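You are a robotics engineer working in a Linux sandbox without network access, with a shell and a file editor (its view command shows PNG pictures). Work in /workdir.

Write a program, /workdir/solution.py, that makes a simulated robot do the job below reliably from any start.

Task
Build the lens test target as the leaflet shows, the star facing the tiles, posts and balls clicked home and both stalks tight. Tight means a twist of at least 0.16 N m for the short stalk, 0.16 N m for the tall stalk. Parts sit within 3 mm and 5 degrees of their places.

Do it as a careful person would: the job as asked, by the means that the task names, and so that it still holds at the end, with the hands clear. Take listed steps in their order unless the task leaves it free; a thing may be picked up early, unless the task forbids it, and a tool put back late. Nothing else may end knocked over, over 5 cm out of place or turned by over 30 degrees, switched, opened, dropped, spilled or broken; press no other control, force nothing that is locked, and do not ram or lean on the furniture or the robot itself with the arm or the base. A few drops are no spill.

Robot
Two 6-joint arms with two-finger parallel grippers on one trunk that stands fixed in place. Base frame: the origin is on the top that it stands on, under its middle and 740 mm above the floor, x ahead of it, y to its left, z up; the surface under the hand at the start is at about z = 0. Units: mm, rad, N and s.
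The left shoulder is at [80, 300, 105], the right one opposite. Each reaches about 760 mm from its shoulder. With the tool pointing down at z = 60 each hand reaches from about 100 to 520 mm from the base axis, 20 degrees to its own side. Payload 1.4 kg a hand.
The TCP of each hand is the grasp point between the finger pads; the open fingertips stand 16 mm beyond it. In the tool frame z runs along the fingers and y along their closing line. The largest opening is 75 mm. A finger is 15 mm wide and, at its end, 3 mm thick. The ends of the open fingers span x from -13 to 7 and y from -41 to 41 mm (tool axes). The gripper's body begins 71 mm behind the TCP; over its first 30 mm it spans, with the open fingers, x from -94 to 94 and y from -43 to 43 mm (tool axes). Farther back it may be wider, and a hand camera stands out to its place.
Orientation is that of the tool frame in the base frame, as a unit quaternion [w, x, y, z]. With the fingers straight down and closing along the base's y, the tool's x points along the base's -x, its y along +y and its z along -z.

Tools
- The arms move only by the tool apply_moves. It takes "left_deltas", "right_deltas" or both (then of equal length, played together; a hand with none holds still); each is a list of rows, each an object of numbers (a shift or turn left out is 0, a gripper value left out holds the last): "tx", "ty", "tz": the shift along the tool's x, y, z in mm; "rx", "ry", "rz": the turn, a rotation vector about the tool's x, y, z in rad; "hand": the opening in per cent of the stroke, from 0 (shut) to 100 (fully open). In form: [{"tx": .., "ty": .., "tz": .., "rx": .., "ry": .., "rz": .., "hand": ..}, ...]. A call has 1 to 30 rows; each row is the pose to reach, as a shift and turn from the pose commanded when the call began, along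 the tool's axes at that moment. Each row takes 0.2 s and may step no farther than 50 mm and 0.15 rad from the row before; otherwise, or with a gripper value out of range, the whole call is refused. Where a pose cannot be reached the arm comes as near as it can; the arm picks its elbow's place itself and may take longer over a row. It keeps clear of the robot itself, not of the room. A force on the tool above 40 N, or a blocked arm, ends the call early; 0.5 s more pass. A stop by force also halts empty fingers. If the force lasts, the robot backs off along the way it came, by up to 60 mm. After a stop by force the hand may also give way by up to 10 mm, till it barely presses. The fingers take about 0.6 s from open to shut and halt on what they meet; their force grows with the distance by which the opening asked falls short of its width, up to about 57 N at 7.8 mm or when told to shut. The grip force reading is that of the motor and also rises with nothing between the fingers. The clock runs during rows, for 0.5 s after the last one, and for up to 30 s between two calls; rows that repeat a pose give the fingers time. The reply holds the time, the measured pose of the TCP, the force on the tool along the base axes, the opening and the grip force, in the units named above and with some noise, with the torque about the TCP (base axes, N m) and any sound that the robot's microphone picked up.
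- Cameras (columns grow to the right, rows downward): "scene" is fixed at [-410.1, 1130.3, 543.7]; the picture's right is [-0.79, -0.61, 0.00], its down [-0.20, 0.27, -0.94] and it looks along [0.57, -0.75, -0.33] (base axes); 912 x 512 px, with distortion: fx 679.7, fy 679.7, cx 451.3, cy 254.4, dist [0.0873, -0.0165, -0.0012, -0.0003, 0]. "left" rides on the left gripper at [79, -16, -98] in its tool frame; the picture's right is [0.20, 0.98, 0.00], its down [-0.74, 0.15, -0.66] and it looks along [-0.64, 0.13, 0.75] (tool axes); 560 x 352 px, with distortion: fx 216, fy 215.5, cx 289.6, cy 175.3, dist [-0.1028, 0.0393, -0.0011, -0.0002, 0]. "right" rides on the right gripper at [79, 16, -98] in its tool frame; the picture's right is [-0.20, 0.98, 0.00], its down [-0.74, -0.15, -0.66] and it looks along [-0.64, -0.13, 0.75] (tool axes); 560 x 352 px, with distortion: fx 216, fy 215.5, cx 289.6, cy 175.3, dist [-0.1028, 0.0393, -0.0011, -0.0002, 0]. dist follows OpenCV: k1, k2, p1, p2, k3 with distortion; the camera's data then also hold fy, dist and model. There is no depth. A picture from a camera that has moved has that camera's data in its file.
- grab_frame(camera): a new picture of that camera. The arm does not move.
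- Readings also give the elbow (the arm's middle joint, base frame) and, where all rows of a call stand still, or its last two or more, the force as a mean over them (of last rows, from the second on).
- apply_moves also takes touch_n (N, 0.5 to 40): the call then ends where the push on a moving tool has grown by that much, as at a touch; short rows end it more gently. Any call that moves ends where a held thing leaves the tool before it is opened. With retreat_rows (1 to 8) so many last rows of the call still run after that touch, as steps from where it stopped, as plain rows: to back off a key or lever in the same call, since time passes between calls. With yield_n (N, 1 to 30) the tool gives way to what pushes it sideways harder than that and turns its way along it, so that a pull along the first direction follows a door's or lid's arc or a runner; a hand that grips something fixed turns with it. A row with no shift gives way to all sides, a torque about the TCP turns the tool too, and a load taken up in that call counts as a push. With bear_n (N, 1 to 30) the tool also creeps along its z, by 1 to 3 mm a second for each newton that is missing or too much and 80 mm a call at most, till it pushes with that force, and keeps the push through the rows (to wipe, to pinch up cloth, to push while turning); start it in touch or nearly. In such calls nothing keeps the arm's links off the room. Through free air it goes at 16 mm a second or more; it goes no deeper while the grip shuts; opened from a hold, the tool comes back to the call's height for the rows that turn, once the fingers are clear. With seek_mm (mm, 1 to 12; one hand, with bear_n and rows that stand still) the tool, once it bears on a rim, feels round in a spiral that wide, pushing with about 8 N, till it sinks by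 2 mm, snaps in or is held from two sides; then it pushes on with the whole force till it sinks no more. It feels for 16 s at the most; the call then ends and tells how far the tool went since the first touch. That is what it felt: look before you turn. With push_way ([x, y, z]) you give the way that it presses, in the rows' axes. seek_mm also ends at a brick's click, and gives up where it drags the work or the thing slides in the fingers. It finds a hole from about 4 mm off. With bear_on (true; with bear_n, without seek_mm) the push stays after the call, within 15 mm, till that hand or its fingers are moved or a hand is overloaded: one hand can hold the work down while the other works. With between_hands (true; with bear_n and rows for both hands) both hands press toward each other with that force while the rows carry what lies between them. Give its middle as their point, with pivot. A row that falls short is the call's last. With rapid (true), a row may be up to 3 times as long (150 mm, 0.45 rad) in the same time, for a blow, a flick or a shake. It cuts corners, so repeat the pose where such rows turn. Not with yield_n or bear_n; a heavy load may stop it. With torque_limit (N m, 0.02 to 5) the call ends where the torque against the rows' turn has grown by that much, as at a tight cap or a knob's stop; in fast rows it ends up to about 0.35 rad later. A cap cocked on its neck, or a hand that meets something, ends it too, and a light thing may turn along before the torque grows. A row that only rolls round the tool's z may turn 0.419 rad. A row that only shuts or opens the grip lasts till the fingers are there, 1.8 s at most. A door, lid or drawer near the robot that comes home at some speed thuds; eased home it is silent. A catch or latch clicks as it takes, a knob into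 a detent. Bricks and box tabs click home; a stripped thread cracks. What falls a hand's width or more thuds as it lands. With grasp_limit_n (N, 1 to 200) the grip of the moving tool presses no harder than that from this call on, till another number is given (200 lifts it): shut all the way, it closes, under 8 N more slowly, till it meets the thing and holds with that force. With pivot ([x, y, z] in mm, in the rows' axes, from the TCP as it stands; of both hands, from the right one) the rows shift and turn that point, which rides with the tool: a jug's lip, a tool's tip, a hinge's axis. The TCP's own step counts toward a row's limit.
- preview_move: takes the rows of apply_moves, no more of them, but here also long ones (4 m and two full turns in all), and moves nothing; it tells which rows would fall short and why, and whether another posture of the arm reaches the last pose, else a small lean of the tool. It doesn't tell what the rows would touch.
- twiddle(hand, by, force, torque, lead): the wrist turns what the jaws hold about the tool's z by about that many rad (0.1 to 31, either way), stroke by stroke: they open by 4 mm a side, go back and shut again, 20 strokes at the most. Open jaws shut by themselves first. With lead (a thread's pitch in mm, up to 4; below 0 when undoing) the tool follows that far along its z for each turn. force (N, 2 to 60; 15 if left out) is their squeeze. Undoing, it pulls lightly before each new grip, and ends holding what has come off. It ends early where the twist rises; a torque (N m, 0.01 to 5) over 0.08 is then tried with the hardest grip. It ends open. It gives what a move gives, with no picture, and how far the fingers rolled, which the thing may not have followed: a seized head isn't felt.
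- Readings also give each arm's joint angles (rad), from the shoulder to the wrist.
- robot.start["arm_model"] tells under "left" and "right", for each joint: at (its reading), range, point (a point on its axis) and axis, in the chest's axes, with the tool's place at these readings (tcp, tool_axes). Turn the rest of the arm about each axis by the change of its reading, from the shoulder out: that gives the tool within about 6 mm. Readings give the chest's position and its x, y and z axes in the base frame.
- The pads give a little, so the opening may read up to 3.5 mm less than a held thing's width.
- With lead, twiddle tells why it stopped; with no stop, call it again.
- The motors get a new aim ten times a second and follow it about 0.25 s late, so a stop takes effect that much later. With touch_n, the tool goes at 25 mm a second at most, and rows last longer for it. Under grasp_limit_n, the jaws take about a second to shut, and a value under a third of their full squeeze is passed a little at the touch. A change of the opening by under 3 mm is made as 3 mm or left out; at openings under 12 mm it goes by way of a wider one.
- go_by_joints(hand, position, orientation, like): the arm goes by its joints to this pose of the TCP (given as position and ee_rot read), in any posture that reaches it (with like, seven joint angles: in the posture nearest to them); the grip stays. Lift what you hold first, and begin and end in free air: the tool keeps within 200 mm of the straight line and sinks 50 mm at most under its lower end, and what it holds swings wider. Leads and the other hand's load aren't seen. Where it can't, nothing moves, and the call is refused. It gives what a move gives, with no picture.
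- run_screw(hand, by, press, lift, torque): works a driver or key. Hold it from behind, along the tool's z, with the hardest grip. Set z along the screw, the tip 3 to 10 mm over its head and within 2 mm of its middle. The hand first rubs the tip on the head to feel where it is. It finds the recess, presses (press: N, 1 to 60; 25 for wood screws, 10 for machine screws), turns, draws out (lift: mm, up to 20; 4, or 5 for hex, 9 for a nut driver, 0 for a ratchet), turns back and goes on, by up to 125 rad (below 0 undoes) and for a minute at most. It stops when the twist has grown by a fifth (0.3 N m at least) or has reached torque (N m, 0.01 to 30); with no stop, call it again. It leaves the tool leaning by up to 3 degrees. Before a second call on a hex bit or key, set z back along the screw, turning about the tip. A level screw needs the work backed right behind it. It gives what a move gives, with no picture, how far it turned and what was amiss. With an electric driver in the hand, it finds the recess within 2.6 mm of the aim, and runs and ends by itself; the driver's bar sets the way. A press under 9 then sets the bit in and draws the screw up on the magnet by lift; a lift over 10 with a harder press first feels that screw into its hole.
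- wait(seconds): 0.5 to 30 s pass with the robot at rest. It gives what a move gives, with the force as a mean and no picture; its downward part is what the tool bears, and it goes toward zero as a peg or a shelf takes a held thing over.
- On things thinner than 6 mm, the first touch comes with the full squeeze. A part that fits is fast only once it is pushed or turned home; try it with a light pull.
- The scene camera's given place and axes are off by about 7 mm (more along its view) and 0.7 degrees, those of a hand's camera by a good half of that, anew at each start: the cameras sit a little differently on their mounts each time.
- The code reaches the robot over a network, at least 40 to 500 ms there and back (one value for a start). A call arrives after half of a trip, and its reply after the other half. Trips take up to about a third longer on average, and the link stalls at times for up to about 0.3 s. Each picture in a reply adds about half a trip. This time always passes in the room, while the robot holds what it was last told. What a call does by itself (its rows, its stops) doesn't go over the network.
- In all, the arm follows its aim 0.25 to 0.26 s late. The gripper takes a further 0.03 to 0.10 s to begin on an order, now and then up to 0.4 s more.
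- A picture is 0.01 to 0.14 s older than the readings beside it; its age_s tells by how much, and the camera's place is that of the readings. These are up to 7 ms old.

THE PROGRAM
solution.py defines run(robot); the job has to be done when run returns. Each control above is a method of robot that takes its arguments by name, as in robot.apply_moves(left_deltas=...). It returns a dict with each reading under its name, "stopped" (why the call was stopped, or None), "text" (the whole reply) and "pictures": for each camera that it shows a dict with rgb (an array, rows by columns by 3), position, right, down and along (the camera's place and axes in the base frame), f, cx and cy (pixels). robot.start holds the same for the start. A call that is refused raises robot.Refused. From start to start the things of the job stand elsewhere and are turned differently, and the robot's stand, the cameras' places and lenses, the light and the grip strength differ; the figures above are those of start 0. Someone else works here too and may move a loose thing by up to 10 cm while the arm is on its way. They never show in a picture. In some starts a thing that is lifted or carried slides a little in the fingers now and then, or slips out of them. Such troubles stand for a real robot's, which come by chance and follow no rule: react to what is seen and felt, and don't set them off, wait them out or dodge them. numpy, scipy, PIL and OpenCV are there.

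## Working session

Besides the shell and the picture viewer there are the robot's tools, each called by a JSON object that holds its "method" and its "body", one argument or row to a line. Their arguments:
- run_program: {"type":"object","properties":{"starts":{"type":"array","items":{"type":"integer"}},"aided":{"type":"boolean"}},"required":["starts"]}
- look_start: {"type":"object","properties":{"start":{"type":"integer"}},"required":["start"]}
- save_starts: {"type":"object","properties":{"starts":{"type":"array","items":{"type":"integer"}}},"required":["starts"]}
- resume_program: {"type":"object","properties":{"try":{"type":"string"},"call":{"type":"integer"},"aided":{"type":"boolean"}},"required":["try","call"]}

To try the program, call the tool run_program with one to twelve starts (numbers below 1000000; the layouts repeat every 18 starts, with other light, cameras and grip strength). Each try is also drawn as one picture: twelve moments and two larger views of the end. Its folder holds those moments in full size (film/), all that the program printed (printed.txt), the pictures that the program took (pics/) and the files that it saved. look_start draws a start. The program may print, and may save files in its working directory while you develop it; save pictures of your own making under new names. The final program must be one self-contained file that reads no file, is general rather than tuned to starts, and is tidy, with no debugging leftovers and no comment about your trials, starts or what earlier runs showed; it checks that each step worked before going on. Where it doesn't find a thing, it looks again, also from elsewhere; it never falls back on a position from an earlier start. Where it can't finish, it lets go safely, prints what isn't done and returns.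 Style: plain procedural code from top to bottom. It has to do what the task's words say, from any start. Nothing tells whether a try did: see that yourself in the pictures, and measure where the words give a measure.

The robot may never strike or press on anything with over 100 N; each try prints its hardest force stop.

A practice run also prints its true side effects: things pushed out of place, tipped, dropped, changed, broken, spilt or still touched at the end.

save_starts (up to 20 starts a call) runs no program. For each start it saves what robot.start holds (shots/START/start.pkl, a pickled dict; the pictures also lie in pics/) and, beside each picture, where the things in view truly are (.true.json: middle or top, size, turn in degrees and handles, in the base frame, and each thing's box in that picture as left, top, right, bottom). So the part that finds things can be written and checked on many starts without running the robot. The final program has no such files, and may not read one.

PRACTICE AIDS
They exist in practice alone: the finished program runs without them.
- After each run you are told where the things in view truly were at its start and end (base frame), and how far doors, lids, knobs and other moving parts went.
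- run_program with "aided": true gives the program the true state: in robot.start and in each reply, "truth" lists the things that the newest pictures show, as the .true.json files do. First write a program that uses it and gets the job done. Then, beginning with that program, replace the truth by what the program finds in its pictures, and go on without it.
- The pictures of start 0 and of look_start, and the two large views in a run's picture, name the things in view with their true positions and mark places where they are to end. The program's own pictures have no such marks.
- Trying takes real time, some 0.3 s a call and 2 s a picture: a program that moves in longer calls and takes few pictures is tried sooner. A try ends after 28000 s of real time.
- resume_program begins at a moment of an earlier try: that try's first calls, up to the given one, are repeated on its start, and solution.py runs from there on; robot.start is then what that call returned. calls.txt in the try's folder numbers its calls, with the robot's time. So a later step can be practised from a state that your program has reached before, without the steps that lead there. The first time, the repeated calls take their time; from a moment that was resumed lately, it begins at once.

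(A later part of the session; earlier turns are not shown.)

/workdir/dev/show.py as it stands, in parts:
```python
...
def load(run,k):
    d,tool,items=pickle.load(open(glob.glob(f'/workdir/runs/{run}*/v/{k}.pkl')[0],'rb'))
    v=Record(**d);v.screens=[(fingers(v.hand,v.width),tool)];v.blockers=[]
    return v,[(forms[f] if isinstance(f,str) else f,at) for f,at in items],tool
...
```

```bash
cd /workdir; cat src/84_take.py src/86_put.py src/88_finish.py src/90_run.py
```

```text
# ---------------------------------------------------------------- taking a part

def spot_again(world, arm, part, loose):
    """Fits a part in a new close view and, if it lies loose, makes sure that it still is where it was.
    Of a part that has been found a second time, clear edges are enough."""
    view, prior = snap(world, arm), belief((2, 2, 0.6), (1, 1, 6)) if loose else belief(1.2, 1)
    starts = [shifted(part.at, aside * tool_now(arm)[:3, 1]) for aside in (0, -4, 4)]
    result = appraise(world, part, starts, [view], prior, 0.01, rounds=1)
    trace("spot", part.name, result.score, result.score and result.support, result.score and gap(result.at, part.at) / [1, 1, 1, DEG, DEG, DEG], view=view, items=[(part.form, getattr(result, "at", part.at))])  # dev
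    clear = credible(part, result) or len(part.shunned) > 1 and result.support > 0.6
    if clear and np.linalg.norm(carry(result.at, part.form.centre) - carry(part.at, part.form.centre)) < 9:
        part.at = squared(world, part, nearest_alike(part, result.at, part.at))
    elif loose:
        raise Failed(f"the {part.name} is not where it was")


def pinch(world, arm, tool, width, name, back=STANDOFF):
    """Takes the open fingers straight on to a tool pose and shuts them on something so wide. Else they open and draw back.
    The joints' friction can feel like a touch, so the hand goes on after one for as long as it gets further."""
    opening = arm.width
    glide(world, arm, backed(tool, 24))
    settle(world, arm, backed(tool, 24), 1.6)
    left, stalls = 24, 0
    while left > 2.5 and stalls < 2:
        touched = glide(world, arm, tool, 5, touch_n=12)["stopped"]
        left, before = (inverse(tool_now(arm)) @ tool)[2, 3] if touched else 0, left
        stalls += left > before - 2
    if left < 4:
        settle(world, arm, tool, 1.6)
        set_fingers(world, arm, 0)
        if max(width - 4.5, 1) < arm.width < width + 2.5:
            return
        set_fingers(world, arm, max(opening, arm.width + RELEASE_GAP))
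    glide(world, arm, backed(tool, back))
    raise Failed(f"the fingers did not get the {name}")


def grip(world, part, plan, loose):
    """Goes to a part, looks at it and shuts the fingers on it.
    If that fails, the part counts as lost and the grip is shunned from then on."""
    arm, tool, part.last, part.lost = plan.arm, part.at @ plan.grip, part.at[:3, 3], True
    part.shunned.append((arm.name, tool))
    travel(world, arm, joints_for(arm, backed(tool, plan.standoff))[0], plan.opening)
    spot_again(world, arm, part, loose)
    tool = part.at @ plan.grip
    pinch(world, arm, tool, plan.width, part.name, plan.standoff)
    part.shunned.pop()
    grasp = pose(-(inverse(tool) @ tool_now(arm))[:3, 3] * [1, 0, 1]) @ spin(EY, -gap(inverse(tool) @ tool_now(arm), np.eye(4))[4])
    arm.load, arm.held_width, part.at, part.lost = part, arm.width, None, False
    arm.grasp = arm.taken = grasp @ plan.grasp


def check_hold(world, arm, witnesses=()):
    fit_held(world, arm, [snap(world, one) for one in (arm, *witnesses)], tool_now(arm))
    arm.taken = arm.grasp


def let_go(world, arm, back=30):
    """Opens the fingers a little and draws them back off the part. Gives the pose in which it was left."""
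    at = held_pose(arm)
    set_fingers(world, arm, arm.width + 1 + RELEASE_GAP)
    arm.load = None
    glide(world, arm, backed(tool_now(arm), back))
    return at


def lift(world, arm):
    """Lifts the gripped part. If it jams in its holder, the hand yields to where it has been pulled, and tries again."""
    part, height = arm.load, tool_now(arm)[2, 3] + LIFT
    for _ in range(4):
        drive_to(world, arm, shifted(tool_now(arm), (height - tool_now(arm)[2, 3]) * EZ), 9)
        if tool_now(arm)[2, 3] > height - 10:
            return
        trace("JAM", arm.force, height - tool_now(arm)[2, 3])  # dev
        drive_to(world, arm, shifted(tool_now(arm), np.clip(0.3 * arm.force * [1, 1, 0], -2, 2) - 3 * EZ), 9)
    part.at, part.lost = let_go(world, arm), True
    raise Failed(f"the {part.name} did not come along")


def take(world, part, plan):
    park(world, world.arms[OTHER[plan.arm.name]])
    grip(world, part, plan, not in_holder(world, part, part.at[:3, 3]))
    lift(world, plan.arm)
    check_hold(world, plan.arm)


def holding(arm):
    """The present grip, as a list of one."""
    return Record(at=inverse(arm.grasp)[None], width=np.array([arm.width + 1]), cost=0, ease=2.5)


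def carry_to(world, arm, at):
    travel(world, arm, joints_for(arm, at @ inverse(arm.grasp))[0])


def new_meeting(world, giver):
    """A hand-over from the present grip: if it can be, to a grip with which the other hand can seat the part."""
    part, calm = giver.load, at_rest(world)
    costs = np.minimum(seat_costs(calm, calm.arms[OTHER[giver.name]], part, part.grips)[0], 20 + part.grips.cost)
    passing = best_meeting(calm, part, calm.arms[giver.name], holding(giver), costs[None], np.inf)
    if passing is None:
        raise Failed(f"the other hand cannot take the {part.name}")
    return passing


def hand_over(world, giver, passing):
    """Passes what one hand holds to the other."""
    part, taker = giver.load, world.arms[OTHER[giver.name]]
    park(world, taker)
    carry_to(world, giver, passing.at)
    check_hold(world, giver)
    part.at = nearest_alike(part, held_pose(giver), passing.at)
    tool, width = part.grips.at[passing.second], part.grips.width[passing.second]
    try:
        grip(world, part, Record(arm=taker, grip=tool, grasp=inverse(tool), width=width, opening=width + WIDE_GAP,
                                 standoff=standoff(part, tool)), False)
    finally:
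        part.at = None
    let_go(world, giver, standoff(part, inverse(giver.grasp)))
    park(world, giver)
    check_hold(world, taker)
    return taker
# ---------------------------------------------------------------- putting a part down or in

# For each kind of part: how deep it is first lowered into its seat, and how deep it has to get to count as entered.
PROBES = {"tile": (8, 1.5), "post": (9, 4.5), "chart": (7, 2.5), "rail": (8, 3.5), "ramp": (8, 1.5), "stalk": (THREAD_LEAD_IN, 3.25),
          "ball": (8.5, 4.25)}
LEAST_SWEEP = 15 * DEG


def aim_held(world, arm, at, pace=4):
    """In touch with something: aims the held part at a true pose."""
    drive_to(world, arm, at @ inverse(arm.grasp), pace)


def set_down(world, arm, planned):
    """Puts the held part on the table: at the planned spot, if there is one and the hand reaches it, else at a free one.
    Where the fingers are in the way, it is let go a little above the spot."""
    part, best, drops = arm.load, (np.inf, None), np.array([0, 5, 10, 20])
    spots = (spot for rest in part.rests for spot in itertools.islice(free_spots(world, part, rest), 60))
    for spot in itertools.chain([] if planned is None else [planned], spots):
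        poses = turned_alike(part, spot) if part.form.round_z else spot[None]
        poses = shifted(poses[:, None], drops[:, None] * EZ).reshape(-1, 4, 4)
        costs = put_costs(world, arm, part, holding(arm), poses, HOVER)[:, 0] + np.resize(drops, len(poses))
        best = min(best, (costs.min(), poses[costs.argmin()]), key=lambda pair: pair[0])
        if best[0] < (10 if spot is planned else 2.5):
            break
    cost, spot = best
    if not np.isfinite(cost):
        raise Failed(f"there is no place to put the {part.name} down")
    carry_to(world, arm, shifted(spot, HOVER * EZ))
    check_hold(world, arm)
    for height in (4, -2):
        creep(world, arm, shifted(spot, height * EZ))
    aim_held(world, arm, shifted(spot, max(height_over(arm, spot), 0) * EZ))
    part.at, part.lost = settled(world, part, let_go(world, arm)), False


def witness_merits(world, arm, cameras):
    """How well each pose of the other hand's camera shows the held part's foot and the base, across the holding hand's line of sight."""
    other, part, at, merits = world.arms[OTHER[arm.name]], arm.load, held_pose(arm), []
    blind, foot = unit((tool_now(arm) @ arm.mount)[:3, 3] - at[:3, 3]), part_spheres(part.form, at)[:, :3]
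    foot = foot[foot[:, 2] < foot[:, 2].min() + (90 if part.kind == "chart" else 30)]
    points, globes = np.vstack([foot, carry(world.base, BASE.point[::20])]), [(shape([s]), at) for s in part.form.solids if s.ball]
    screens = arm_shapes(arm) + world.trunk + loose_things(world) + globes
    for camera in cameras:
        sight, local = camera[:3, 3] - at[:3, 3], carry(inverse(camera), points)
        seen = unscreened(Record(at=camera), points, screens + [(fingers(other.name, 13), camera @ inverse(other.mount))])
        seen &= (np.abs(local[:, :2]) < local[:, 2:] * (1.1, 0.75)).all(1)
        across = 1 - max((unit(sight) @ blind) ** 2, (unit(sight) @ at[:3, 1]) ** 2 * (part.kind == "rail"))
        if part.kind == "chart":
            across = np.interp(-unit(sight) @ at[:3, 0], (0.35, 0.6, 0.8, 1), (0, 1, 1, 0.6))
        slant = np.interp(unit(sight)[2], (0.15, 0.4, 0.6, 1), (0.1, 1, 1, 0.2))
        merits.append(seen[:len(foot)].mean() ** 3 * (0.2 + seen[len(foot):].mean()) * across * slant / np.linalg.norm(sight))
    return merits


def call_witness(world, arm):
    """Brings the other hand's camera to where it shows best what the holding hand's camera cannot, clear of that hand's way down."""
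    other, part, at = world.arms[OTHER[arm.name]], arm.load, held_pose(arm)
    joints, cameras = viewpoints(world, other, at[:3, 3], 185, 400, 1200, 30 * DEG)
    lowered = [(form, shifted(place, -share * (ENTRY[part.kind] + HOVER) * EZ))
               for form, place in arm_shapes(arm, BERTH) + [(part.form, at)] for share in (0.5, 1)]
    clear = arm_room(other, joints, hand_spheres(other.name, 13), lowered) > 12 if len(joints) else []
    for index in np.argsort(witness_merits(world, arm, cameras[clear]))[::-1][:3]:
        with contextlib.suppress(NoWay):
            travel(world, other, joints[clear][index], 13)
            return [other]
    return []


def line_up(world, arm, seat, witnesses):
    """Looks at the held part and its seat (a pose on the base). Gives the seat's pose as this arm's readings have it."""
    views = [snap(world, one) for one in [arm] + witnesses]
    patch = anchor(world, views)
    fit_held(world, arm, views, patch @ tool_now(arm))
    if witnesses: trace("witness", view=views[1], items=[(gauge(world)[0], world.base), (arm.load.form, patch @ held_pose(arm))])  # dev
    return inverse(patch) @ nearest_alike(arm.load, world.base @ seat, patch @ held_pose(arm))


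def height_over(arm, seat):
    """How high the held part is over its seat, with what the links give way unread under its push."""
    at, (_, points, axes) = held_pose(arm), arm_chain(arm.name, arm.joints)
    give = (np.cross(at[:3, 3] - points, EZ) * axes).sum(1) ** 2 @ LINK_GIVE / 1000
    trace("over", gap(at, seat) / [1, 1, 1, DEG, DEG, DEG], "F", arm.force, "->", at[2, 3] - seat[2, 3] + give * max(arm.force[2] - 2, 0))  # dev
    return at[2, 3] - seat[2, 3] + give * max(arm.force[2] - 2, 0)


def creep(world, arm, at):
    """Lowers the held part to a pose, mending half of what it is off, as the arm's steps scatter."""
    miss = gap(at, held_pose(arm))
    trace("  creep", miss / [1, 1, 1, DEG, DEG, DEG])  # dev
    glide(world, arm, nudge(held_pose(arm), miss * [0.6, 0.6, 1, 0.7, 0.7, 0.7]) @ inverse(arm.grasp), 3)


def foot_height(arm, seat):
    """How high the highest corner of the held part's foot is over its seat; inf if a corner is off to a side."""
    corners = oblong(0, 0, 0, *(arm.load.form.high - arm.load.form.low)[:2])
    misses = carry(held_pose(arm), corners) - carry(seat, corners)
    trace("foot", misses[:, 2], np.abs(misses[:, :2]).max(0))  # dev
    return misses[:, 2].max() if np.abs(misses[:, :2]).max() < 4.5 else np.inf


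def turning_rows(arm, at, angle):
    """Rows of joints that turn the held part clockwise about its axis, from a pose on."""
    curve = joints_for(arm, at @ spin(EZ, -np.linspace(0, angle, 36)) @ inverse(arm.grasp), arm.play)[0]
    return np.vstack([curve[0], spaced(arm, curve, 10)])


def enter(world, arm, goal, entry):
    """Lowers the held part a little way into the mouth of its seat, and tells whether it got there.
    A stalk that hangs on its stud is turned to and fro, so that it slips on."""
    depth, enough = PROBES[arm.load.kind]
    glide(world, arm, shifted(goal, (entry + 8) * EZ) @ inverse(arm.grasp))
    for height in (6, 4, 2, -depth):
        if arm.force[2] > 16:
            return False
        creep(world, arm, shifted(goal, (entry + height) * EZ))
    if arm.load.kind == "stalk" and height_over(arm, goal) > entry - enough:
        rows = turning_rows(arm, shifted(goal, (entry - depth) * EZ), LEAST_SWEEP)
        send(world, arm, np.vstack(2 * [rows, rows[::-1]]), start=arm.aim)
    return height_over(arm, goal) < entry - enough


def sink(world, arm, goal, entry):
    """Takes the entered part down as far as it goes, and eases the hand. Posts and balls are pressed to make them click."""
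    part, snaps = arm.load, world.snaps
    for height in np.linspace(held_pose(arm)[2, 3] - goal[2, 3], -2.5, 2 + int(entry / 24))[1:]:
        aim_held(world, arm, shifted(goal, height * EZ))
        if height_over(arm, goal) > max(height, 0) + 5:
            break
    if part.kind in FASTENINGS:
        press(world, arm, goal @ inverse(arm.grasp), goal[:3, 3], (5, 10, 14, 18, 22) if part.kind == "post" else (5, 10))
        part.fast = world.snaps > snaps
    elif height_over(arm, goal) > 4:
        stuck = shifted(goal, height_over(arm, goal) * EZ)
        press(world, arm, stuck @ inverse(arm.grasp), stuck[:3, 3], (3, 6))
    left = 0 if part.kind in FASTENINGS else max(held_pose(arm)[2, 3] - goal[2, 3], 0)
    aim_held(world, arm, shifted(goal, left * EZ), 8)


def try_seat(world, arm, seat, goal, entry, witnesses):
    """One try to get the held part home. As parts can swing in the fingers unfelt, pictures have the last word."""
    part = arm.load
    if not enter(world, arm, goal, entry):
        return False
    if part.kind == "stalk":
        return True
    if part.kind == "chart":
        goal = line_up(world, arm, seat, witnesses)
        if foot_height(arm, goal) > entry - PROBES["chart"][1]:
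            return False
    sink(world, arm, goal, entry)
    if part.fast or part.kind == "tile" and height_over(arm, goal) < 3.3:
        return True
    return foot_height(arm, line_up(world, arm, seat, witnesses)) < 0.65 * entry


def insert(world, arm, seat):
    """Lowers the held part into its seat; seat may be a pose above it, from which the part slides home.
    Where it meets the rim, both hands look again and it is tried a little to each side.
    Gives the seat's pose as the arm's readings have it."""
    part, witnesses = arm.load, []
    entry = (world.base @ part.seat)[2, 3] + ENTRY[part.kind] - seat[2, 3]
    carry_to(world, arm, shifted(seat, (entry + HOVER) * EZ))
    seat = inverse(world.base) @ seat
    for attempt in range(16):
        if attempt in (6, 11) or not witnesses and attempt in (0, 1, 3)[part.kind == "tile":]:
            witnesses = call_witness(world, arm) or witnesses
        goal = line_up(world, arm, seat, witnesses)
        aside = 0.6 * np.sqrt(max(attempt - 1, 0)) * np.array([np.cos(2.4 * attempt), np.sin(2.4 * attempt), np.sin(1.7 * attempt)])
        aside *= 0.5 if part.kind == "chart" else 1
        if try_seat(world, arm, seat, nudge(goal, np.r_[aside[:2], 0, 0, 0, 0.4 * aside[2] / part.form.radius]), entry, witnesses):
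            return goal
        aim_held(world, arm, shifted(goal, (max(entry + 2, height_over(arm, goal)) + 6) * EZ), 6)
    raise Failed(f"the {part.name} does not go in")


def roll_range(world, arm, seat):
    """The longest run of clockwise turns of a stalk on its stud that the hand can follow."""
    turns = -np.arange(144) * 5 * DEG
    free = put_costs(world, arm, arm.load, holding(arm), seat @ spin(EZ, turns[:72]), STUD_HEIGHT + HOVER)[:, 0] < 4
    runs = [list(run) for clear, run in itertools.groupby(range(144), lambda index: free[index % 72]) if clear]
    return turns[max(runs, key=len, default=[0])[:36]]


def screw_on(world, arm, seat):
    """Sets the held stalk on its stud and screws it down by its shaft, stroke by stroke, till the twist rises twice in a row."""
    turns, other = roll_range(at_rest(world), arm, seat), world.arms[OTHER[arm.name]]
    trace("range", turns[[0, -1]] / DEG)  # dev
    if np.ptp(turns) < LEAST_SWEEP:
        raise Failed(f"there is no room to turn the {arm.load.name}")
    goal = insert(world, arm, seat @ spin(EZ, turns[0]))
    goal = shifted(goal, (STUD_HEIGHT - THREAD_LEAD_IN) * EZ)
    aim_held(world, arm, goal)
    with contextlib.suppress(NoWay):
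        travel(world, other, mirrored(other.name, PARKED))
    rows, opening, stops = turning_rows(arm, goal, np.ptp(turns)), arm.width + 9, 0
    for turned in np.arange(0, 7, np.ptp(turns) / (2 * np.pi)):
        reply = retrace(world, arm, rows, **({"torque_limit": 0.18} if turned > 3 else {}))
        trace("stroke", turned, reply[arm.name + "_moment"][2], reply["stopped"], gap(held_pose(arm), goal)[:3], arm.force)  # dev
        stops = stops + 1 if reply["stopped"] else 0
        if stops == 2:
            break
        set_fingers(world, arm, opening)
        retrace(world, arm, rows[::-1])
        set_fingers(world, arm, 0)
# ---------------------------------------------------------------- checking a part and making it fast

def sits_home(world, part, views):
    """Whether the views show the part in its place; None if they show too little of that place."""
    seat, screens = nearest_alike(part, world.base @ part.seat, part.at), known_things(world, part)

    def near(at):
        miss = gap(at @ pose(part.form.centre), nearest_alike(part, seat, at) @ pose(part.form.centre))
        trace("miss", part.name, miss / [1, 1, 1, DEG, DEG, DEG])  # dev
        return np.linalg.norm(miss[:3]) < 3 and np.linalg.norm(miss[3:]) < 5 * DEG

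    if part.kind == "chart":
        seen = fit_print(views, seat, screens)
        if seen: trace("seated", part.name, seen.support, seen.count, view=views[0], items=[(part.form, seen.at)])  # dev
        return seen and bool(seen.support > 0.5 and near(seen.at))
    home = fit_shape(part.form, seat, views, (3, 2, 2), belief(0.6, 0.8), None, screens, 0.5)
    if home.count < 25:
        return None
    starts = [home.at] + [nudge(seat, (x, y, ENTRY[part.kind], 0, 0, 0)) for x, y in ((0, 0), (3, 3), (3, -3), (-3, 3), (-3, -3))]
    free = fits(part.form, starts, views, (6, 4, 3, 2), belief(4, 7), None, screens)
    trace("seated", part.name, home.support, home.count, "free", free.support, view=views[0], items=[(part.form, free.at), (part.form, home.at)])  # dev
    return bool(home.support > 0.48 and (near(free.at) or home.support > 0.75 * free.support))


def check_seated(world, part, views):
    """Makes sure from these anchored views, or in doubt from new ones all round, that a part sits in its place.
    Else it counts as lying loose somewhere near."""
    for _ in range(2):
        if views and sits_home(world, part, views):
            return
        views = look_round(world, part.at[:3, 3])
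        anchor(world, views)
    if sits_home(world, part, views) is False:
        part.placed, part.lost, part.last = False, True, part.at[:3, 3]
        raise Failed(f"the {part.name} does not sit in its place")


def approach(world, part, paths, stations, opening):
    """Brings the better hand up to the best of several paths of tool poses, given in the frame of a part on the base.
    Gives that arm, and that path as the arm's readings have it."""
    arms = list(world.arms.values())
    costs = np.array([strain(at_rest(world), arm, part, part.at @ stations, np.full(len(paths), opening)) for arm in arms])
    costs += 3 * (1 + paths[:, 0, 2, 2]) + world.dice.uniform(0, 0.2, costs.shape)
    which, best = np.unravel_index(costs.argmin(), costs.shape)
    trace("approach", arms[which].name, costs.min(), paths[best, 0, :3, 2])  # dev
    if not np.isfinite(costs.min()):
        raise Failed(f"no hand gets at the {part.name}")
    park(world, arms[1 - which])
    travel(world, arms[which], joints_for(arms[which], backed(part.at @ paths[best, 0], STANDOFF))[0], opening)
    patch = anchor(world, [snap(world, arms[which])])
    return arms[which], inverse(patch) @ part.at @ paths[best]


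def push_home(world, part):
    """Presses a post or a ball from above with the fingertips, one on each side of its top, till it clicks."""
    top = (POST_HEIGHT if part.kind == "post" else BALL_MIDDLE + 18) * EZ
    grips = np.array([grip[0] for grip in pinches((0,), 0, [(*top, 14.6, 0)], range(-30, 31, 10))])
    paths = (turned_alike(part, np.eye(4))[:, None] @ grips).reshape(-1, 1, 4, 4)
    arm, (tool,) = approach(world, part, paths, np.concatenate([paths, backed(paths, STANDOFF)], 1), 12)
    snaps = world.snaps
    glide(world, arm, shifted(tool, 6 * EZ))
    settle(world, arm, shifted(tool, 6 * EZ), 1.4)
    glide(world, arm, tool, 3)
    press(world, arm, tool, carry(tool, (-1, 0, 14.6)), range(4, 37, 4))
    drive_to(world, arm, shifted(tool, 25 * EZ), 12)
    part.fast = world.snaps > snaps
    if not part.fast:
        check_seated(world, part, [])
        raise Failed(f"the {part.name} does not click home")


def tighten(world, part):
    """Takes a stalk by its knurled foot and turns it in small steps, till the twist shows that it is tight.
    A stroke with open fingers tells how much of that twist is the joints' friction."""
    grips = np.array([grip[0] for grip in pinches(np.arange(0, 360, 7.5), FOOT_WIDTH, [(0, 0, 9, 9, 0)], range(0, 46, 5))])
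    grips = grips[room(carry(grips, BODY_SPHERES[:, :3]), BODY_SPHERES[:, 3], [(part.form, np.eye(4))]) > 8]
    paths, opening = spin(EZ, -np.arange(8) * 3 * DEG) @ grips[:, None], FOOT_WIDTH + 11
    marks = paths[:, [0, 3, 7]]
    arm, path = approach(world, part, paths, np.concatenate([marks, backed(marks, 18), backed(marks, STANDOFF)], 1), opening)
    rows = joints_for(arm, path)[0]
    pinch(world, arm, path[0], FOOT_WIDTH, part.name)
    set_fingers(world, arm, opening)
    idle = np.mean([drive(world, arm, row, 2)[arm.name + "_moment"][2] for row in rows[:5]][2:])
    for stroke in range(20):
        retrace(world, arm, rows[::-2])
        drive(world, arm, rows[0], 2)
        set_fingers(world, arm, 0)
        twists = []
        while len(twists) < len(rows) - 1 and max(twists, default=0) < 2 * TIGHT:
            twists.append(drive(world, arm, rows[1 + len(twists)], 2)[arm.name + "_moment"][2] - idle)
        set_fingers(world, arm, opening)
        trace("twists", idle, np.array(twists) * 100)  # dev
        part.fast = max(twists) >= 2 * TIGHT or stroke > 1 and np.median(twists) > 1.25 * TIGHT
        if part.fast:
            break
    glide(world, arm, backed(tool_now(arm), 30))
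    if not part.fast:
        raise Failed(f"the {part.name} does not get tight")
    print(f"The {part.name} took a twist of {max(twists):.2f} N m.")


# ---------------------------------------------------------------- the job

FASTENINGS = {"post": push_home, "ball": push_home, "stalk": tighten}


def holder_of(world, part):
    return next((arm for arm in world.arms.values() if arm.load is part), None)


def move_part(world, part):
    """Takes a part one stage on: into its seat, or to where it can be gripped for that.
    A part that is still held after a mishap gets a new grip: the chart from the other hand, any other on the table."""
    for arm in world.arms.values():
        calibrate(arm)
    arm, spot = holder_of(world, part), None
    afresh = arm is not None
    if not afresh:
        if part.at is None or part.lost:
            find(world, part)
        plan = plan_for(world, part)
        trace("PLAN", part.name, plan.arm.name, plan.cost, "spot" if plan.spot is not None else "meet" if plan.passing else "direct", plan.grip[:3, 3], plan.grip[:3, 2])  # dev
        take(world, part, plan)
        arm, spot = hand_over(world, plan.arm, plan.passing) if plan.passing else plan.arm, plan.spot
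    elif part.kind == "chart":
        check_hold(world, arm, call_witness(world, arm))
        arm, afresh = hand_over(world, arm, new_meeting(world, arm)), False
    (cost,), (seat,) = seat_costs(at_rest(world), arm, part, holding(arm))
    park(world, world.arms[OTHER[arm.name]])
    if afresh or spot is not None or not np.isfinite(cost):
        if part.kind != "chart":
            set_down(world, arm, spot)
        return
    (screw_on if part.kind == "stalk" else insert)(world, arm, seat)
    let_go(world, arm)
    part.placed, part.at, part.lost = True, nearest_alike(part, world.base @ part.seat, seat), False
    if not part.fast:
        views = [snap(world, one) for one in world.arms.values() if one is arm or not is_parked(one)]
        anchor(world, views)
        check_seated(world, part, views)


def build_in(world, part):
    """Puts a part in its place and makes it fast, starting over after each mishap."""
    for _ in range(10):
        _save(world, part.name)  # dev
        try:
            if world.astray and not holder_of(world, part):
                find_base(world)
            if not part.placed:
                move_part(world, part)
            if part.placed and not part.fast and part.kind in FASTENINGS:
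                FASTENINGS[part.kind](world, part)
            if part.placed:
                return
        except world.mishaps as trouble:
            print(f"While working on the {part.name}: {trouble}.")
            trace("TROUBLE", part.name, trouble)  # dev
    raise Failed(f"the {part.name} could not be put in")


def survey(world):
    """Finds the base and the parts."""
    rise(world)
    views = [view for arm in world.arms.values() for view in tour(world, arm)]
    park(world, world.arms["right"])
    take_stock(world, views)
    take_stock_again(world, views + [view for hand in ("right", "left") for view in study_base(world, world.arms[hand])])


def stand_clear(world):
    """Puts down whatever the hands still hold and parks both arms."""
    for arm in world.arms.values():
        with contextlib.suppress(*world.mishaps):
            if arm.load:
                set_down(world, arm, None)
        with contextlib.suppress(*world.mishaps):
            park(world, arm)


def inspect(world):
    """Looks at the finished target from all round, and tells whether the parts that only rest in it are still there."""
    views = look_round(world, carry(world.base, 30 * EZ))
    anchor(world, views)
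    for part in world.parts:
        if not part.fast:
            with contextlib.suppress(Failed):
                check_seated(world, part, views)
    return all(part.placed for part in world.parts)


def run(robot):
    world = new_world(robot)
    try:
        survey(world)
        for _ in range(2):
            for part in world.parts:
                build_in(world, part)
            if inspect(world):
                break
    except world.mishaps as trouble:
        print(f"Stopped: {trouble}.")
    stand_clear(world)
    missing = [part.name for part in world.parts if not part.placed or part.kind in FASTENINGS and not part.fast]
    print("Not done: " + ", ".join(missing) + "." if missing else "The lens test target is built.")
```

```bash
cd /workdir; cat src/76_find.py src/82_hold.py; cat dev/pv4.py; cat dev/c0.py; cat dev/mb.py
```

```text
FINDING_ORDER = ("post", "chart", "ramp", "rail", "tile", "stalk", "ball")
TABLE_LOW, TABLE_HIGH = np.array([-30, -780]), np.array([600, 780])


def credible(part, result):
    """Bare steel looks much like the mat and the chart shows little from above, so less is asked of them.
    Clear edges make up for a doubtful colour."""
    return result.score > {"post": 0.09, "chart": 0.15}.get(part.kind, 0.2) or result.support > 0.65 and result.colour > 0.1


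def settled(world, part, at):
    """A fitted pose put down on the floor, and levelled if it nearly lies in one of the part's ways."""
    centre = pose(part.form.centre)
    for rest in part.rests:
        up = at[:3, :3] @ rest[2, :3]
        if part.form.round_z:
            up = unit(at[:3, 2] * rest[2, 2] + unit(EZ - at[:3, 2] * at[2, 2]) * np.hypot(*rest[2, :2]))
        if np.linalg.norm(up - EZ) * part.form.radius < 2.5:
            at = pose((at @ centre)[:3, 3], swing(up, EZ) @ at[:3, :3]) @ inverse(centre)
    spheres = part_spheres(part.form, at)
    return shifted(at, (floor_at(world, spheres[:, :3]) - spheres[:, 2] + spheres[:, 3]).max() * EZ)


def search(world, parts, views, low=TABLE_LOW, high=TABLE_HIGH):
    """Looks, in the views of a stretch of the table, for those of the parts that have no pose."""
    for kind in FINDING_ORDER:
        alike = [part for part in parts if part.kind == kind and part.at is None]
        chart = tint_map(world, views, low, high, known_things(world)) if alike else None
        for part in alike:
            result = appraise(world, part, candidates(chart, part), views)
            part.at = squared(world, part, settled(world, part, result.at)) if credible(part, result) else None
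            trace("found", part.name, result.score, result.score and result.at[:3, 3])  # dev


def search_plate(world, part, views):
    """Looks for a part on the plate. As both may have the same colour, the places are ranked by their edges alone."""
    form, grid, others = part.form, carry(world.base, level_grid(5, BASE.low, BASE.high).reshape(-1, 3)), known_things(world)[1:]
    images = [np.minimum(tints(view, screens=others)[..., 3:], 0.04) for view in views]
    poses = [spin(EZ, yaw) @ resting(form, rest) for rest in part.rests for yaw in np.arange(0, 2 * np.pi, 9 / form.radius)]
    scores, starts = np.zeros((len(poses), len(grid))), []
    for at, row in zip(poses, scores) if len(views) > 1 else ():
        edges = [carry(at, outline(form, carry(inverse(at), view.at[:3, 3] - world.base[:3, 3]), view.lens[0])[0]) for view in views]
        row += mean_seen(np.vstack([tints_at(view, image, grid + edge[::1 + len(edge) // 30, None])[..., 0]
                                    for view, image, edge in zip(views, images, edges)]), 15)
        spheres = part_spheres(form, at)
        row *= room(grid[:, None] + spheres[:, :3], spheres[:, 3], others, 1) > -3
    while len(starts) < 12 and scores.any():
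        which, cell = np.unravel_index(scores.argmax(), scores.shape)
        starts.append(shifted(poses[which], grid[cell]))
        scores[:, np.linalg.norm(grid - grid[cell], axis=1) < 12] = 0
    result = appraise(world, part, starts, views, belief((6, 6, 2.5), (5, 5, 15)))
    trace("plate", part.name, result.score, result.support, result.score and result.at[:3, 3])  # dev
    if result.support > 0.55 and result.score > 0.13:
        part.at = result.at


def holder_pose(world, part):
    return world.mat @ pose([*HOLDER_PLACES[part.name], MAT.high[2]])


def in_holder(world, part, place):
    return part.name in HOLDER_PLACES and np.linalg.norm(holder_pose(world, part)[:2, 3] - place[:2]) < 12


def squared(world, part, at):
    """A part in its holder may lean, but stands square with it."""
    return pose(at[:3, 3], swing(EZ, at[:3, 2]) @ world.mat[:3, :3]) if in_holder(world, part, at[:3, 3]) and tilt(at) < 0.3 else at


def find_in_holders(world, parts, views):
    """The posts and the chart are first looked for in their holders on the mat, unless they were carried off."""
    held = [part for part in parts if part.name in HOLDER_PLACES and (part.last is None or in_holder(world, part, part.last))]
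    for part in held:
        part.at = holder_pose(world, part)
    for part in held:
        result = appraise(world, part, [part.at @ spin(EY, lean * DEG) for lean in (-3, 3)], views, belief((3, 3, 1), 2), rounds=1)
        part.at = squared(world, part, result.at) if credible(part, result) else None
        trace("found", part.name, result.score, result.score and result.at[:3, 3])  # dev


def find(world, part):
    """Looks for a part round where it last was, then all over the table, and at last on the plate."""
    for attempt in range(4):
        if part.last is not None and attempt % 2 == 0:
            middle, reach = np.clip(part.last[:2], TABLE_LOW + 100, TABLE_HIGH - 100), 170 + 50 * attempt
            views, low, high = look_round(world, np.r_[middle, BASE_TOP]), middle - reach, middle + reach
        else:
            views, low, high = [view for arm in world.arms.values() for view in tour(world, arm, 0.12)], TABLE_LOW, TABLE_HIGH
        if len(views) > 1:
            part.at, part.lost = None, False
            find_in_holders(world, [part], views)
            search(world, [part], views, np.maximum(low, TABLE_LOW), np.minimum(high, TABLE_HIGH))
        trace("FIND", part.name, attempt, len(views), part.at is not None and part.at[:3, 3])  # dev
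        if part.at is not None and not part.lost:
            return
    part.at, part.lost = None, False
    search_plate(world, part, look_round(world, carry(world.base, 20 * EZ)))
    if part.at is None:
        raise Failed(f"the {part.name} is nowhere to be seen")


def floors_of(world):
    return [(TABLE, np.eye(4)), (MAT, world.mat), (HOLDERS, world.mat), (BASE, world.base)]


def take_stock(world, views):
    """Calibrates on the first views, and finds the base and the parts in them."""
    for arm in world.arms.values():
        measure_mount(arm, [view for view in views if view.hand == arm.name])
    for view in views:
        aim_view(world.arms[view.hand], view)
    calibrate_on_base(world, views)
    find_in_holders(world, world.parts, views)
    resight(world, views)
    search(world, world.parts, views)
    world.floors = floors_of(world)
    world.fixtures = world.trunk + [(LEAFLET, world.mat), (OUTSKIRTS, world.mat)]


def take_stock_again(world, views):
    """Calibrates anew on more views, and mends the parts' poses by them."""
    resight(world, views)
    for part in world.parts:
        if part.at is not None and part.name not in HOLDER_PLACES:
            result = appraise(world, part, [part.at], views)
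            trace("again", part.name, result.score, result.score and gap(result.at, part.at) / [1, 1, 1, DEG, DEG, DEG])  # dev
            part.at = settled(world, part, result.at) if credible(part, result) else None
    find_in_holders(world, world.parts, views)
    search(world, world.parts, views)
# ---------------------------------------------------------------- seeing what a hand holds

def nearest_alike(part, at, other):
    """Of the poses in which the part fills the same place, the one that is turned most like another."""
    if part.form.round_z:
        return pose(at[:3, 3], swing(other[:3, 2], at[:3, 2]) @ other[:3, :3])
    poses = turned_alike(part, at)
    return poses[np.linalg.norm(gap(poses, other)[:, 3:], axis=1).argmin()]


def slides_of(part, tool, at):
    """Poses to which a held part may have swung or slid between the pads: near ones and far ones."""
    down = tool[:3, :3] @ unit(0.01 * EZ - tool[2, :3] * [1, 0, 1])
    hinge = pose(carry(at, BALL_MIDDLE * EZ) if part.kind == "ball" else tool[:3, 3])
    swung = hinge @ spin(tool[:3, 1], np.array([0, -7, 7, -20, 20, -35, 35, -50, 50]) * DEG) @ inverse(hinge) @ at
    far = swung[3:] if part.kind == "ball" else [shifted(start, slide * down) for start in swung[:3] for slide in (14, 20, 26)]
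    return [*swung[:3], *(shifted(at, slide * down) for slide in (-4, 4, 9))], far


def fit_held(world, arm, views, tool):
    """Finds how the part sits in the fingers of a hand at this tool pose, also if it has slid there.
    The hand's own camera sees the chart edge on, which is too little to tell a slide."""
    part, screens, expected = arm.load, known_things(world), tool @ arm.taken
    result = fit_print(views, tool @ arm.grasp, screens) if part.kind == "chart" else None
    if result: trace("print", result.support, result.count, gap(result.at, tool @ arm.grasp) / [1, 1, 1, DEG, DEG, DEG])  # dev
    if result and result.support > 0.7:
        arm.grasp = arm.taken = inverse(tool) @ result.at
        return
    axes = np.kron(np.eye(2), tool[:3, :3])
    held = axes @ belief((2, 0.5, 2), (1, 3, 1)) @ axes.T if len(views) > 1 else belief(0.5, 0.6)
    result = fit_shape(part.form, tool @ arm.grasp, views, (4, 3, 2, 2), held, expected, screens)
    free = axes @ belief((5, 0.5, 5), (25, 25, 25) if part.kind == "ball" else (1, 10, 1)) @ axes.T
    nears, fars = slides_of(part, tool, expected)
    slid = fits(part.form, nears, views, (7, 5, 3, 2), free, expected, screens) if part.kind != "chart" or len(views) > 1 else result
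    if part.kind not in ("tile", "chart"):
        far = fits(part.form, fars, views, (7, 5, 3, 2), free, None, screens)
        trace("far", far.support, gap(far.at, expected) / [1, 1, 1, DEG, DEG, DEG])  # dev
        slid = far if far.support > slid.support + 0.08 else slid
    trace("in hand", result.support, result.count, gap(result.at, expected) / [1, 1, 1, DEG, DEG, DEG], "free", slid.support, gap(slid.at, expected) / [1, 1, 1, DEG, DEG, DEG], view=views[0], items=[(part.form, slid.at), (part.form, result.at)])  # dev
    if slid.support > max(result.support + 0.03 if len(views) > 1 else result.support * 1.15 + 0.08, 0.3):
        result, arm.taken = slid, inverse(tool) @ slid.at
        trace("SLID")  # dev
    arm.grasp = inverse(tool) @ result.at


def gauge(world):
    """The base with the posts and stalks that stand in it."""
    standing = [part for part in world.parts if part.placed and part.kind in ("post", "stalk")]
    solids = BASE.solids + [moved(piece, part.seat[:3, 3]) for part in standing for piece in part.form.solids]
    return shape(solids, BASE.rims), [(part.form, part.at) for part in world.parts if part.at is not None and part not in standing]


def fit_gauge(world, view):
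    """Fits the base in a view: near where the arm's readings put it and, failing that, as if it had been pushed aside."""
    form, screens = gauge(world)
    screens += [(arm.load.form, held_pose(arm)) for arm in world.arms.values() if arm.load]
    middle = world.base @ pose(form.centre)
    lever = carried_over(middle[:3, 3] - view.at[:3, 3])
    doubt = lever @ np.linalg.inv(belief(2, 0.5)) @ lever.T
    result = fit_shape(form, world.base, [view], (6, 4, 3, 2, 2), np.linalg.inv(doubt), None, screens)
    for enough, spread, count in ((0.65, doubt, 10), (0.5, doubt + np.diag([8, 8, 0, 0, 0, 2.5 * DEG]) ** 2, 30)):
        if result.support < enough and (result.count > 150 or spread is doubt):
            starts = nudge(middle, world.dice.multivariate_normal(np.zeros(6), 1.5 * spread, count)) @ pose(-form.centre)
            again = fits(form, [result.at, *starts], [view], (6, 4, 3, 2, 2), np.linalg.inv(spread), world.base, screens)
            result = again if spread is doubt or again.support > 0.55 else result
    trace("base", result.support, result.count, gap(result.at, world.base) / [1, 1, 1, DEG, DEG, DEG], view=view, items=[(form, result.at)])  # dev
    return result


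def move_base(world, views, slide):
    """Slides the base and what stands in it. The mat and what lies on it go along, if the views show that."""
    trace("BASE MOVED", slide / [1, 1, 1, DEG, DEG, DEG])  # dev
    change = nudge(world.base, slide * [1, 1, 0, 0, 0, 1]) @ inverse(world.base)
    stayed, went = (fit_shape(MAT, at, views, (3, 2), belief(1, 0.2), None, [(BASE, change @ world.base)]).support
                    for at in (world.mat, change @ world.mat))
    for part in world.parts:
        if part.at is not None and (part.placed or went > stayed and floor_at(world, part.at[:3, 3]) > 0):
            part.at = change @ part.at
    world.base, world.mat = change @ world.base, change @ world.mat if went > stayed else world.mat
    world.floors = floors_of(world)


def find_base(world):
    """Looks for the base anew after it went astray."""
    views = look_round(world, carry(world.base, 30 * EZ))
    starts = nudge(guess_base(views), world.dice.normal(size=(40, 6)) * [7, 7, 0, 0, 0, 3 * DEG])
    result = fits(gauge(world)[0], [world.base, *starts], views, (10, 7, 5, 3, 2), belief((15, 15, 0.5), (0.1, 0.1, 6)))
    trace("find base", result.support)  # dev
    if result.support < 0.4:
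        raise Failed("the base is nowhere to be seen")
    move_base(world, views, gap(result.at, world.base))
    world.astray = False


def anchor(world, views):
    """Corrects the views' poses by where they show the base, and gives the first one's correction.
    The arms' calibration learns from them."""
    results = [fit_gauge(world, view) for view in views]
    if any(result.count > 200 for result in results) and all(result.support < 0.36 for result in results):
        world.astray = True
        raise Failed("the base is not where it was")
    good = [(view, result) for view, result in zip(views, results) if result.support > 0.55 and result.count > 120]
    slide = np.median([gap(result.at, world.base) for _, result in good] or [np.zeros(6)], 0)
    if np.linalg.norm(slide * [1, 1, 0, 0, 0, 150]) > 4.5:
        move_base(world, views, slide)
    for view, result in good:
        sightings = world.arms[view.hand].sightings
        if all(np.abs(old.joints - view.joints).max() > 0.15 for old in sightings):
            sightings.append(Record(joints=view.joints, play=view.play, base=world.base, seen=inverse(view.at) @ result.at,
                                    noise=np.linalg.inv(result.info + belief(15, 3))))
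    patches = [world.base @ inverse(result.at) if result.support > 0.3 else np.eye(4) for result in results]
    for view, patch in zip(views, patches):
        view.at, view.screens[0] = patch @ view.at, (view.screens[0][0], patch @ view.screens[0][1])
    return patches[0] if views else np.eye(4)
from pv3 import *
H=hand_spheres('right',75)
def pts(T):
    j=arm_solve('right',T)[0]
    return np.concatenate([carry(T,H[:,:3]),link_centres('right',j)[:,8:]],1)
R=np.r_[H[:,3],LINK_RADII[8:]];PB,PF=pts(TB),pts(TF)
def seg(P,a,b):
    u=b-a;t=((P-a)@u/(u@u+1e-9)).clip(0,1);return np.linalg.norm(P-a-t[...,None]*u,axis=-1)
def allg(b,P):
    p=np.stack([P[...,0]-60,np.abs(P[...,1])-300,P[...,2]],-1);A=np.array
    d1=seg(p,A([b[0],-b[1],b[2]]),A([b[0],b[1],b[2]]))-b[3]
    d2=seg(p,A([b[4],0,b[5]]),A([b[4],0,b[6]]))-b[7]
    d3=seg(P,A([0,0,0.]),A([0,0,b[8]]))-b[9]
    d4=seg(P,A([b[10],0,70]),A([b[11],0,900]))-b[12]
    RR=R.copy();RR[len(H)-1]+=b[13];RR[len(H):]+=b[14];RR[len(H)-1-len(BODY_SPHERES):len(H)-1]+=b[15]
    return np.stack([d1,d2,d3,d4],-1)-RR[:,None]
def g(x,P): return allg(x,P).min((1,2))
def res(x): return np.r_[g(x,PB),np.minimum(g(x,PF),0),(x-x0)*.01]
if __name__=='__main__':
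    x0=np.array([0,82,49,50,0,90,105,70,40,55,0,-120,30,0,0,0.]);x=x0
    for f in (6,2):
        x=least_squares(res,x,loss='soft_l1',f_scale=f,max_nfev=25).x
        r=g(x,PB);print(np.percentile(r,[0,2,10,50,90,98,100]),np.percentile(g(x,PF),[0,1,5]))
    print(x);G=allg(x,PB);w=G.reshape(len(G),-1).argmin(1);i,k=w//4,w%4
    for kk in range(4):
        for nm,lo,hi in (('tip',0,0),('finger',0,2*len(FINGER_SPHERES)),('body',2*len(FINGER_SPHERES),len(H)-1),('cam',len(H)-1,len(H)),('link',len(H),999)):
            m=(k==kk)&(i>=lo)&(i<hi)
            if m.any(): print(kk,nm,m.sum(),np.percentile(r[m],[2,10,50,90,98]))
    for q in np.argsort(-r)[:12]: print(r[q].round(),k[q],i[q],TB[q,:3,3],PB[q,i[q]],PB[q,-1],PB[q,len(H)-1])
    np.save('/tmp/x4.npy',x)
import pickle,sys,glob,__main__
import sol
from sol import *
np.set_printoptions(precision=1,suppress=True,linewidth=170)
def calls(run):
    f=open(glob.glob(f'/workdir/runs/{run}*/calls.pkl')[0],'rb');out=[]
    try:
        while 1: out.append(pickle.load(f))
    except EOFError: return out
def world_at(run,n):
    fs=sorted(glob.glob(f'/workdir/runs/{run}*/w/*.pkl'),key=lambda f:int(f.split('/')[-1][:-4]))
    f=[f for f in fs if int(f.split('/')[-1][:-4])<=n][-1]
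    return _renew(pickle.load(open(f,"rb"))[0])
_t=open("/workdir/dev/t_common.py").read();exec(_t[_t.index("def _renew"):_t.index("def _load")])
from c0 import *
import re
trunk=[(POLE,np.eye(4))]+[(PEDESTAL,pose(arm_foot(h))) for h in SIDE]
for d in sorted(glob.glob('/workdir/runs/0[2-9]*')):
    run=d.split('/')[-1]
    if len(sys.argv)>1 and not any(a in run for a in sys.argv[1:]): continue
    try: C=calls(run)
    except Exception: continue
    last=None;least=[]
    for n,k,kw,r in C:
        if 'left_width' not in r or k!='apply_moves': continue
        m=re.search(r'(left|right) hand out of reach.*?\((.*?)\)',r.get('text',''))
        hand='left' if 'left_deltas' in kw else 'right'
        j=read_joints(hand,r);tool=arm_chain(hand,j)[0];h=hand_spheres(hand,r[hand+'_width'])
        S=np.vstack([np.c_[carry(tool,h[:,:3]),h[:,3]],np.c_[link_centres(hand,j),LINK_RADII]])
        G=np.array([distances(f,carry(inverse(at),S[:,:3]),200)-S[:,3] for f,at in trunk]);t,i=np.unravel_index(G.argmin(),G.shape)
        s='%d %s gap %.0f to %d by %s at %s'%(n,hand,G.min(),t,h[i].round() if i<len(h) else 'link%d'%(i-len(h)),S[i,:3].round())
        if m and 'body' in m[2]:
            if last is None or last<n-2: print(run,'MET',s)
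            last=n
        else: least.append((G.min(),s))
    for g,s in sorted(least)[:1]:
        if g<25: print(run,'   ok',s)
```

```bash
cd /workdir/dev; export OMP_NUM_THREADS=1; python3 build.py; python3 -c "
import numpy as np; np.set_printoptions(precision=1,suppress=True); print(np.load('/tmp/x4.npy'))"; grep -n "arm_foot" ../src/*; grep -n "KEEP_OFF\|PEDESTAL\|POLE\|trunk" ../src/*; cat ../src/70_survey.py; cat ed.py
```

```text
[  -0.4   73.3   38.2   40.     0.3  103.2  109.7   60.8   35.2   50.
   13.1 -296.    20.1   -6.9   -6.5   -6.4]
../src/10_geometry.py:103:def arm_foot(hand):
../src/10_geometry.py:113:    foot = arm_foot(hand) + 105 * EZ + 0 * out
../src/10_geometry.py:127:    wrist = carry(tool, -WRIST_TO_TCP) - arm_foot(hand) - 105 * EZ
../src/10_geometry.py:175:    foot = pose(arm_foot(arm.name))
../src/10_geometry.py:204:    return np.vstack([slide(np.eye(3)), hinge(arm_foot(arm.name), np.eye(3)), rows, slide(own), hinge(tool[:3, 3], own),
../src/70_survey.py:77:    for arm in sorted(world.arms.values(), key=lambda arm: np.linalg.norm(arm_foot(arm.name) - target)):
../src/70_survey.py:94:    trunk = [(POLE, np.eye(4))] + [(PEDESTAL, pose(arm_foot(hand))) for hand in SIDE]
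../src/80_plan.py:69:    zones = [(KEEP_OFF, pose(arm_foot(hand))) for hand in SIDE] + arm_shapes(world.arms[OTHER[arm.name]], BERTH)
../src/55_clearance.py:19:PEDESTAL = shape([drum([(0, 45), (135, 45)]),
../src/55_clearance.py:22:KEEP_OFF = shape([drum([(20, 76), (90, 76)]), block((-46, 46), (-111, 111), (25, 66), spacing=500)])
../src/55_clearance.py:23:POLE = shape([drum([(0, 52), (75, 52)]), solid(np.vstack([ring(30, 70, count=8), ring(30, 900, (-120, 0), 8)]), spacing=500)])
../src/70_survey.py:24:    view.blockers = arm_shapes(arm)[:1] + arm_shapes(world.arms[OTHER[arm.name]]) + world.trunk
../src/70_survey.py:94:    trunk = [(POLE, np.eye(4))] + [(PEDESTAL, pose(arm_foot(hand))) for hand in SIDE]
../src/70_survey.py:97:    world = Record(robot=robot, arms=arms, trunk=trunk, fixtures=trunk, floors=[(UNSEEN, np.eye(4))],
../src/76_find.py:119:    world.fixtures = world.trunk + [(LEAFLET, world.mat), (OUTSKIRTS, world.mat)]
../src/80_plan.py:69:    zones = [(KEEP_OFF, pose(arm_foot(hand))) for hand in SIDE] + arm_shapes(world.arms[OTHER[arm.name]], BERTH)
../src/86_put.py:43:    screens = arm_shapes(arm) + world.trunk + loose_things(world) + globes


# ---------------------------------------------------------------- looking round

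# Joints of the right arm (the left mirrors them) from which its camera sees all of its side of the table.
LOOKOUTS = np.array([[0.7, -0.6, 2.0, 1.3, 0.4, -0.6], [0.2, 0.2, 1.5, 1.3, 0.6, -1.6], [-0.1, 0.0, 1.6, 1.3, 0.3, -1.8],
                     [-0.6, -0.7, 2.1, 1.4, 0.5, -1.9], [-0.4, 0.1, 1.4, 1.0, -0.5, -1.9], [-1.0, 0.3, 1.3, 1.4, 0.5, -1.9],
                     [-1.7, 0.2, 1.6, 1.4, 0.9, -1.6], [-0.7, -0.7, 2.1, 1.3, -0.5, 0.9], [1.6, 0.0, 1.8, 1.4, -0.8, 1.9],
                     [0.0, -0.4, 2.2, 1.1, -0.8, 1.9]])
UNSEEN = shape([block((-300, 900), (-900, 900), (0, 145), spacing=5000),
                solid([(x + 0.28 * z, y, z) for x in (435, 900) for y in (-900, 900) for z in (0, 330)], spacing=5000)])


def aim_view(arm, view):
    """Sets a hand camera's view where the arm's calibration puts it."""
    tool = true_tool(arm, view.joints, view.play)
    view.at = tool @ arm.mount
    view.screens = [(fingers(arm.name, view.width), tool)] + view.blockers


def snap(world, arm):
    view = make_view(world.robot.grab_frame(camera=arm.name)["pictures"][arm.name])
    view.hand, view.joints, view.play, view.width = arm.name, arm.joints, arm.play, arm.width
    view.blockers = arm_shapes(arm)[:1] + arm_shapes(world.arms[OTHER[arm.name]]) + world.trunk
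    aim_view(arm, view)
    return view


def is_parked(arm):
    return np.abs(arm.joints - mirrored(arm.name, PARKED)).max() < 0.1


def park(world, arm):
    """Takes an arm out of the way. If it is hemmed in, the other arm goes first."""
    other = world.arms[OTHER[arm.name]]
    try:
        if not is_parked(arm):
            travel(world, arm, mirrored(arm.name, PARKED))
    except NoWay:
        for one in (other, arm):
            travel(world, one, mirrored(one.name, PARKED))


def tour(world, arm, stray=0.0):
    """Pictures from the lookouts of one arm, or from poses that stray so far from them."""
    park(world, world.arms[OTHER[arm.name]])
    views, obstacles = [], obstacles_for(world, arm)
    for number, joints in enumerate(LOOKOUTS):
        joints = within_range(mirrored(arm.name, joints) + world.dice.uniform(-stray, stray, 6)) if stray else mirrored(arm.name, joints)
        if not stray or arm_room(arm, joints[None], hand_spheres(arm.name, 35), obstacles)[0] > 20:
            with contextlib.suppress(NoWay):
                travel(world, arm, joints, 35 if number % 3 == 0 else 13)
                views.append(snap(world, arm))
    return views


def viewpoints(world, arm, target, near, far, count=200, aside=0):
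    """Up to so many sets of joints, picked at random, from which the camera sees a point past all known things; and the camera's poses.
    The point shows above the fingers, by up to an angle aside of the picture's middle."""
    ways = unit(world.dice.normal(size=(10 * count, 3)) + 0.5 * EZ)
    ways[:, 2] = np.abs(ways[:, 2])
    rolls, pans = world.dice.uniform(-1, 1, (2, len(ways), 1))
    rot = swing(EZ, -ways) @ turn(np.pi * rolls * EZ) @ turn(aside * pans * EY) @ turn(-18 * DEG * EX)
    cameras = pose(target + ways * world.dice.uniform(near, far, (len(ways), 1)), rot)
    joints, margin = joints_for(arm, cameras @ inverse(arm.mount))
    keep, obstacles = np.flatnonzero(margin > 0.12)[:count], obstacles_for(world, arm)
    hazards = obstacles + arm_shapes(world.arms[OTHER[arm.name]], BERTH - 12)
    keep = keep[arm_room(arm, joints[keep], hand_spheres(arm.name, 13), hazards, 30) > 28] if len(keep) else keep
    lines = target + ways[keep, None] * np.linspace(45, near, 16)[:, None]
    keep = keep[room(lines, np.zeros(16), obstacles) > 2] if len(keep) else keep
    return joints[keep], cameras[keep]


def look_round(world, target):
    """Pictures of a place from several sides, taken with the fingers well above whatever may lie there."""
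    views, ways = [], np.zeros((1, 3))
    for arm in sorted(world.arms.values(), key=lambda arm: np.linalg.norm(arm_foot(arm.name) - target)):
        if len(views) > 3:
            break
        park(world, world.arms[OTHER[arm.name]])
        joints, cameras = viewpoints(world, arm, target, 220, 420)
        sights, ranges = unit(cameras[:, :3, 3] - target), np.linalg.norm(cameras[:, :3, 3] - target, axis=1)
        merits = (arm_chain(arm.name, joints)[0][:, 2, 3] > 130) * (sights[:, 2] > 0.55) / ranges
        for _ in range(min(4 - len(views) // 2, np.count_nonzero(merits))):
            index = (merits * cdist(sights, ways).min(1)).argmax()
            ways = np.vstack([ways, sights[index]])
            with contextlib.suppress(NoWay):
                travel(world, arm, joints[index], 13)
                views.append(snap(world, arm))
    return views


def new_world(robot):
    trunk = [(POLE, np.eye(4))] + [(PEDESTAL, pose(arm_foot(hand))) for hand in SIDE]
    arms = {hand: Record(name=hand, fault=np.zeros(len(FAULT_SPREAD)), mount=camera_mount(hand), sightings=[], load=None,
                         grasp=None, joints=read_joints(hand, robot.start), aim=None, play=0.0, balks=0) for hand in SIDE}
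    world = Record(robot=robot, arms=arms, trunk=trunk, fixtures=trunk, floors=[(UNSEEN, np.eye(4))],
                   parts=new_parts(), snaps=0, astray=False, dice=np.random.default_rng(1), mishaps=(Failed, robot.Refused, ValueError))
    note(world, robot.start)
    return world


def rise(world):
    """Leans both arms back, which lifts the hands straight off whatever they stand over."""
    for arm in world.arms.values():
        lean = np.clip(arm.joints[1] + 0.6, 0, 0.4) * np.eye(6)[1]
        follow(world, arm, np.linspace(arm.joints, arm.joints - lean, 20))
def sub(p,*pairs):
    p='/workdir/src/'+p;s=open(p).read()
    for a,b in pairs:
        assert a in s,(p,a)
        s=s.replace(a,b)
    open(p,'w').write(s)
def fn(p,name,new):
    """replace a top-level function"""
    import re
    p='/workdir/src/'+p;s=open(p).read()
    m=re.search(r'^def %s\(.*?(?=^\S|\Z)'%name,s[0:],re.S|re.M) 
    i=s.index('def %s('%name) if s.startswith('def %s('%name) else s.index('\ndef %s('%name)+1
    m=re.search(r'\n\n\n(?=\S)',s[i:]);j=i+m.start()+1 if m else len(s)
    s=s[:i]+(new.strip('\n')+'\n' if new.strip() else '')+(s[j:] if new.strip() else s[j:].lstrip('\n'))
    open(p,'w').write(s)
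```

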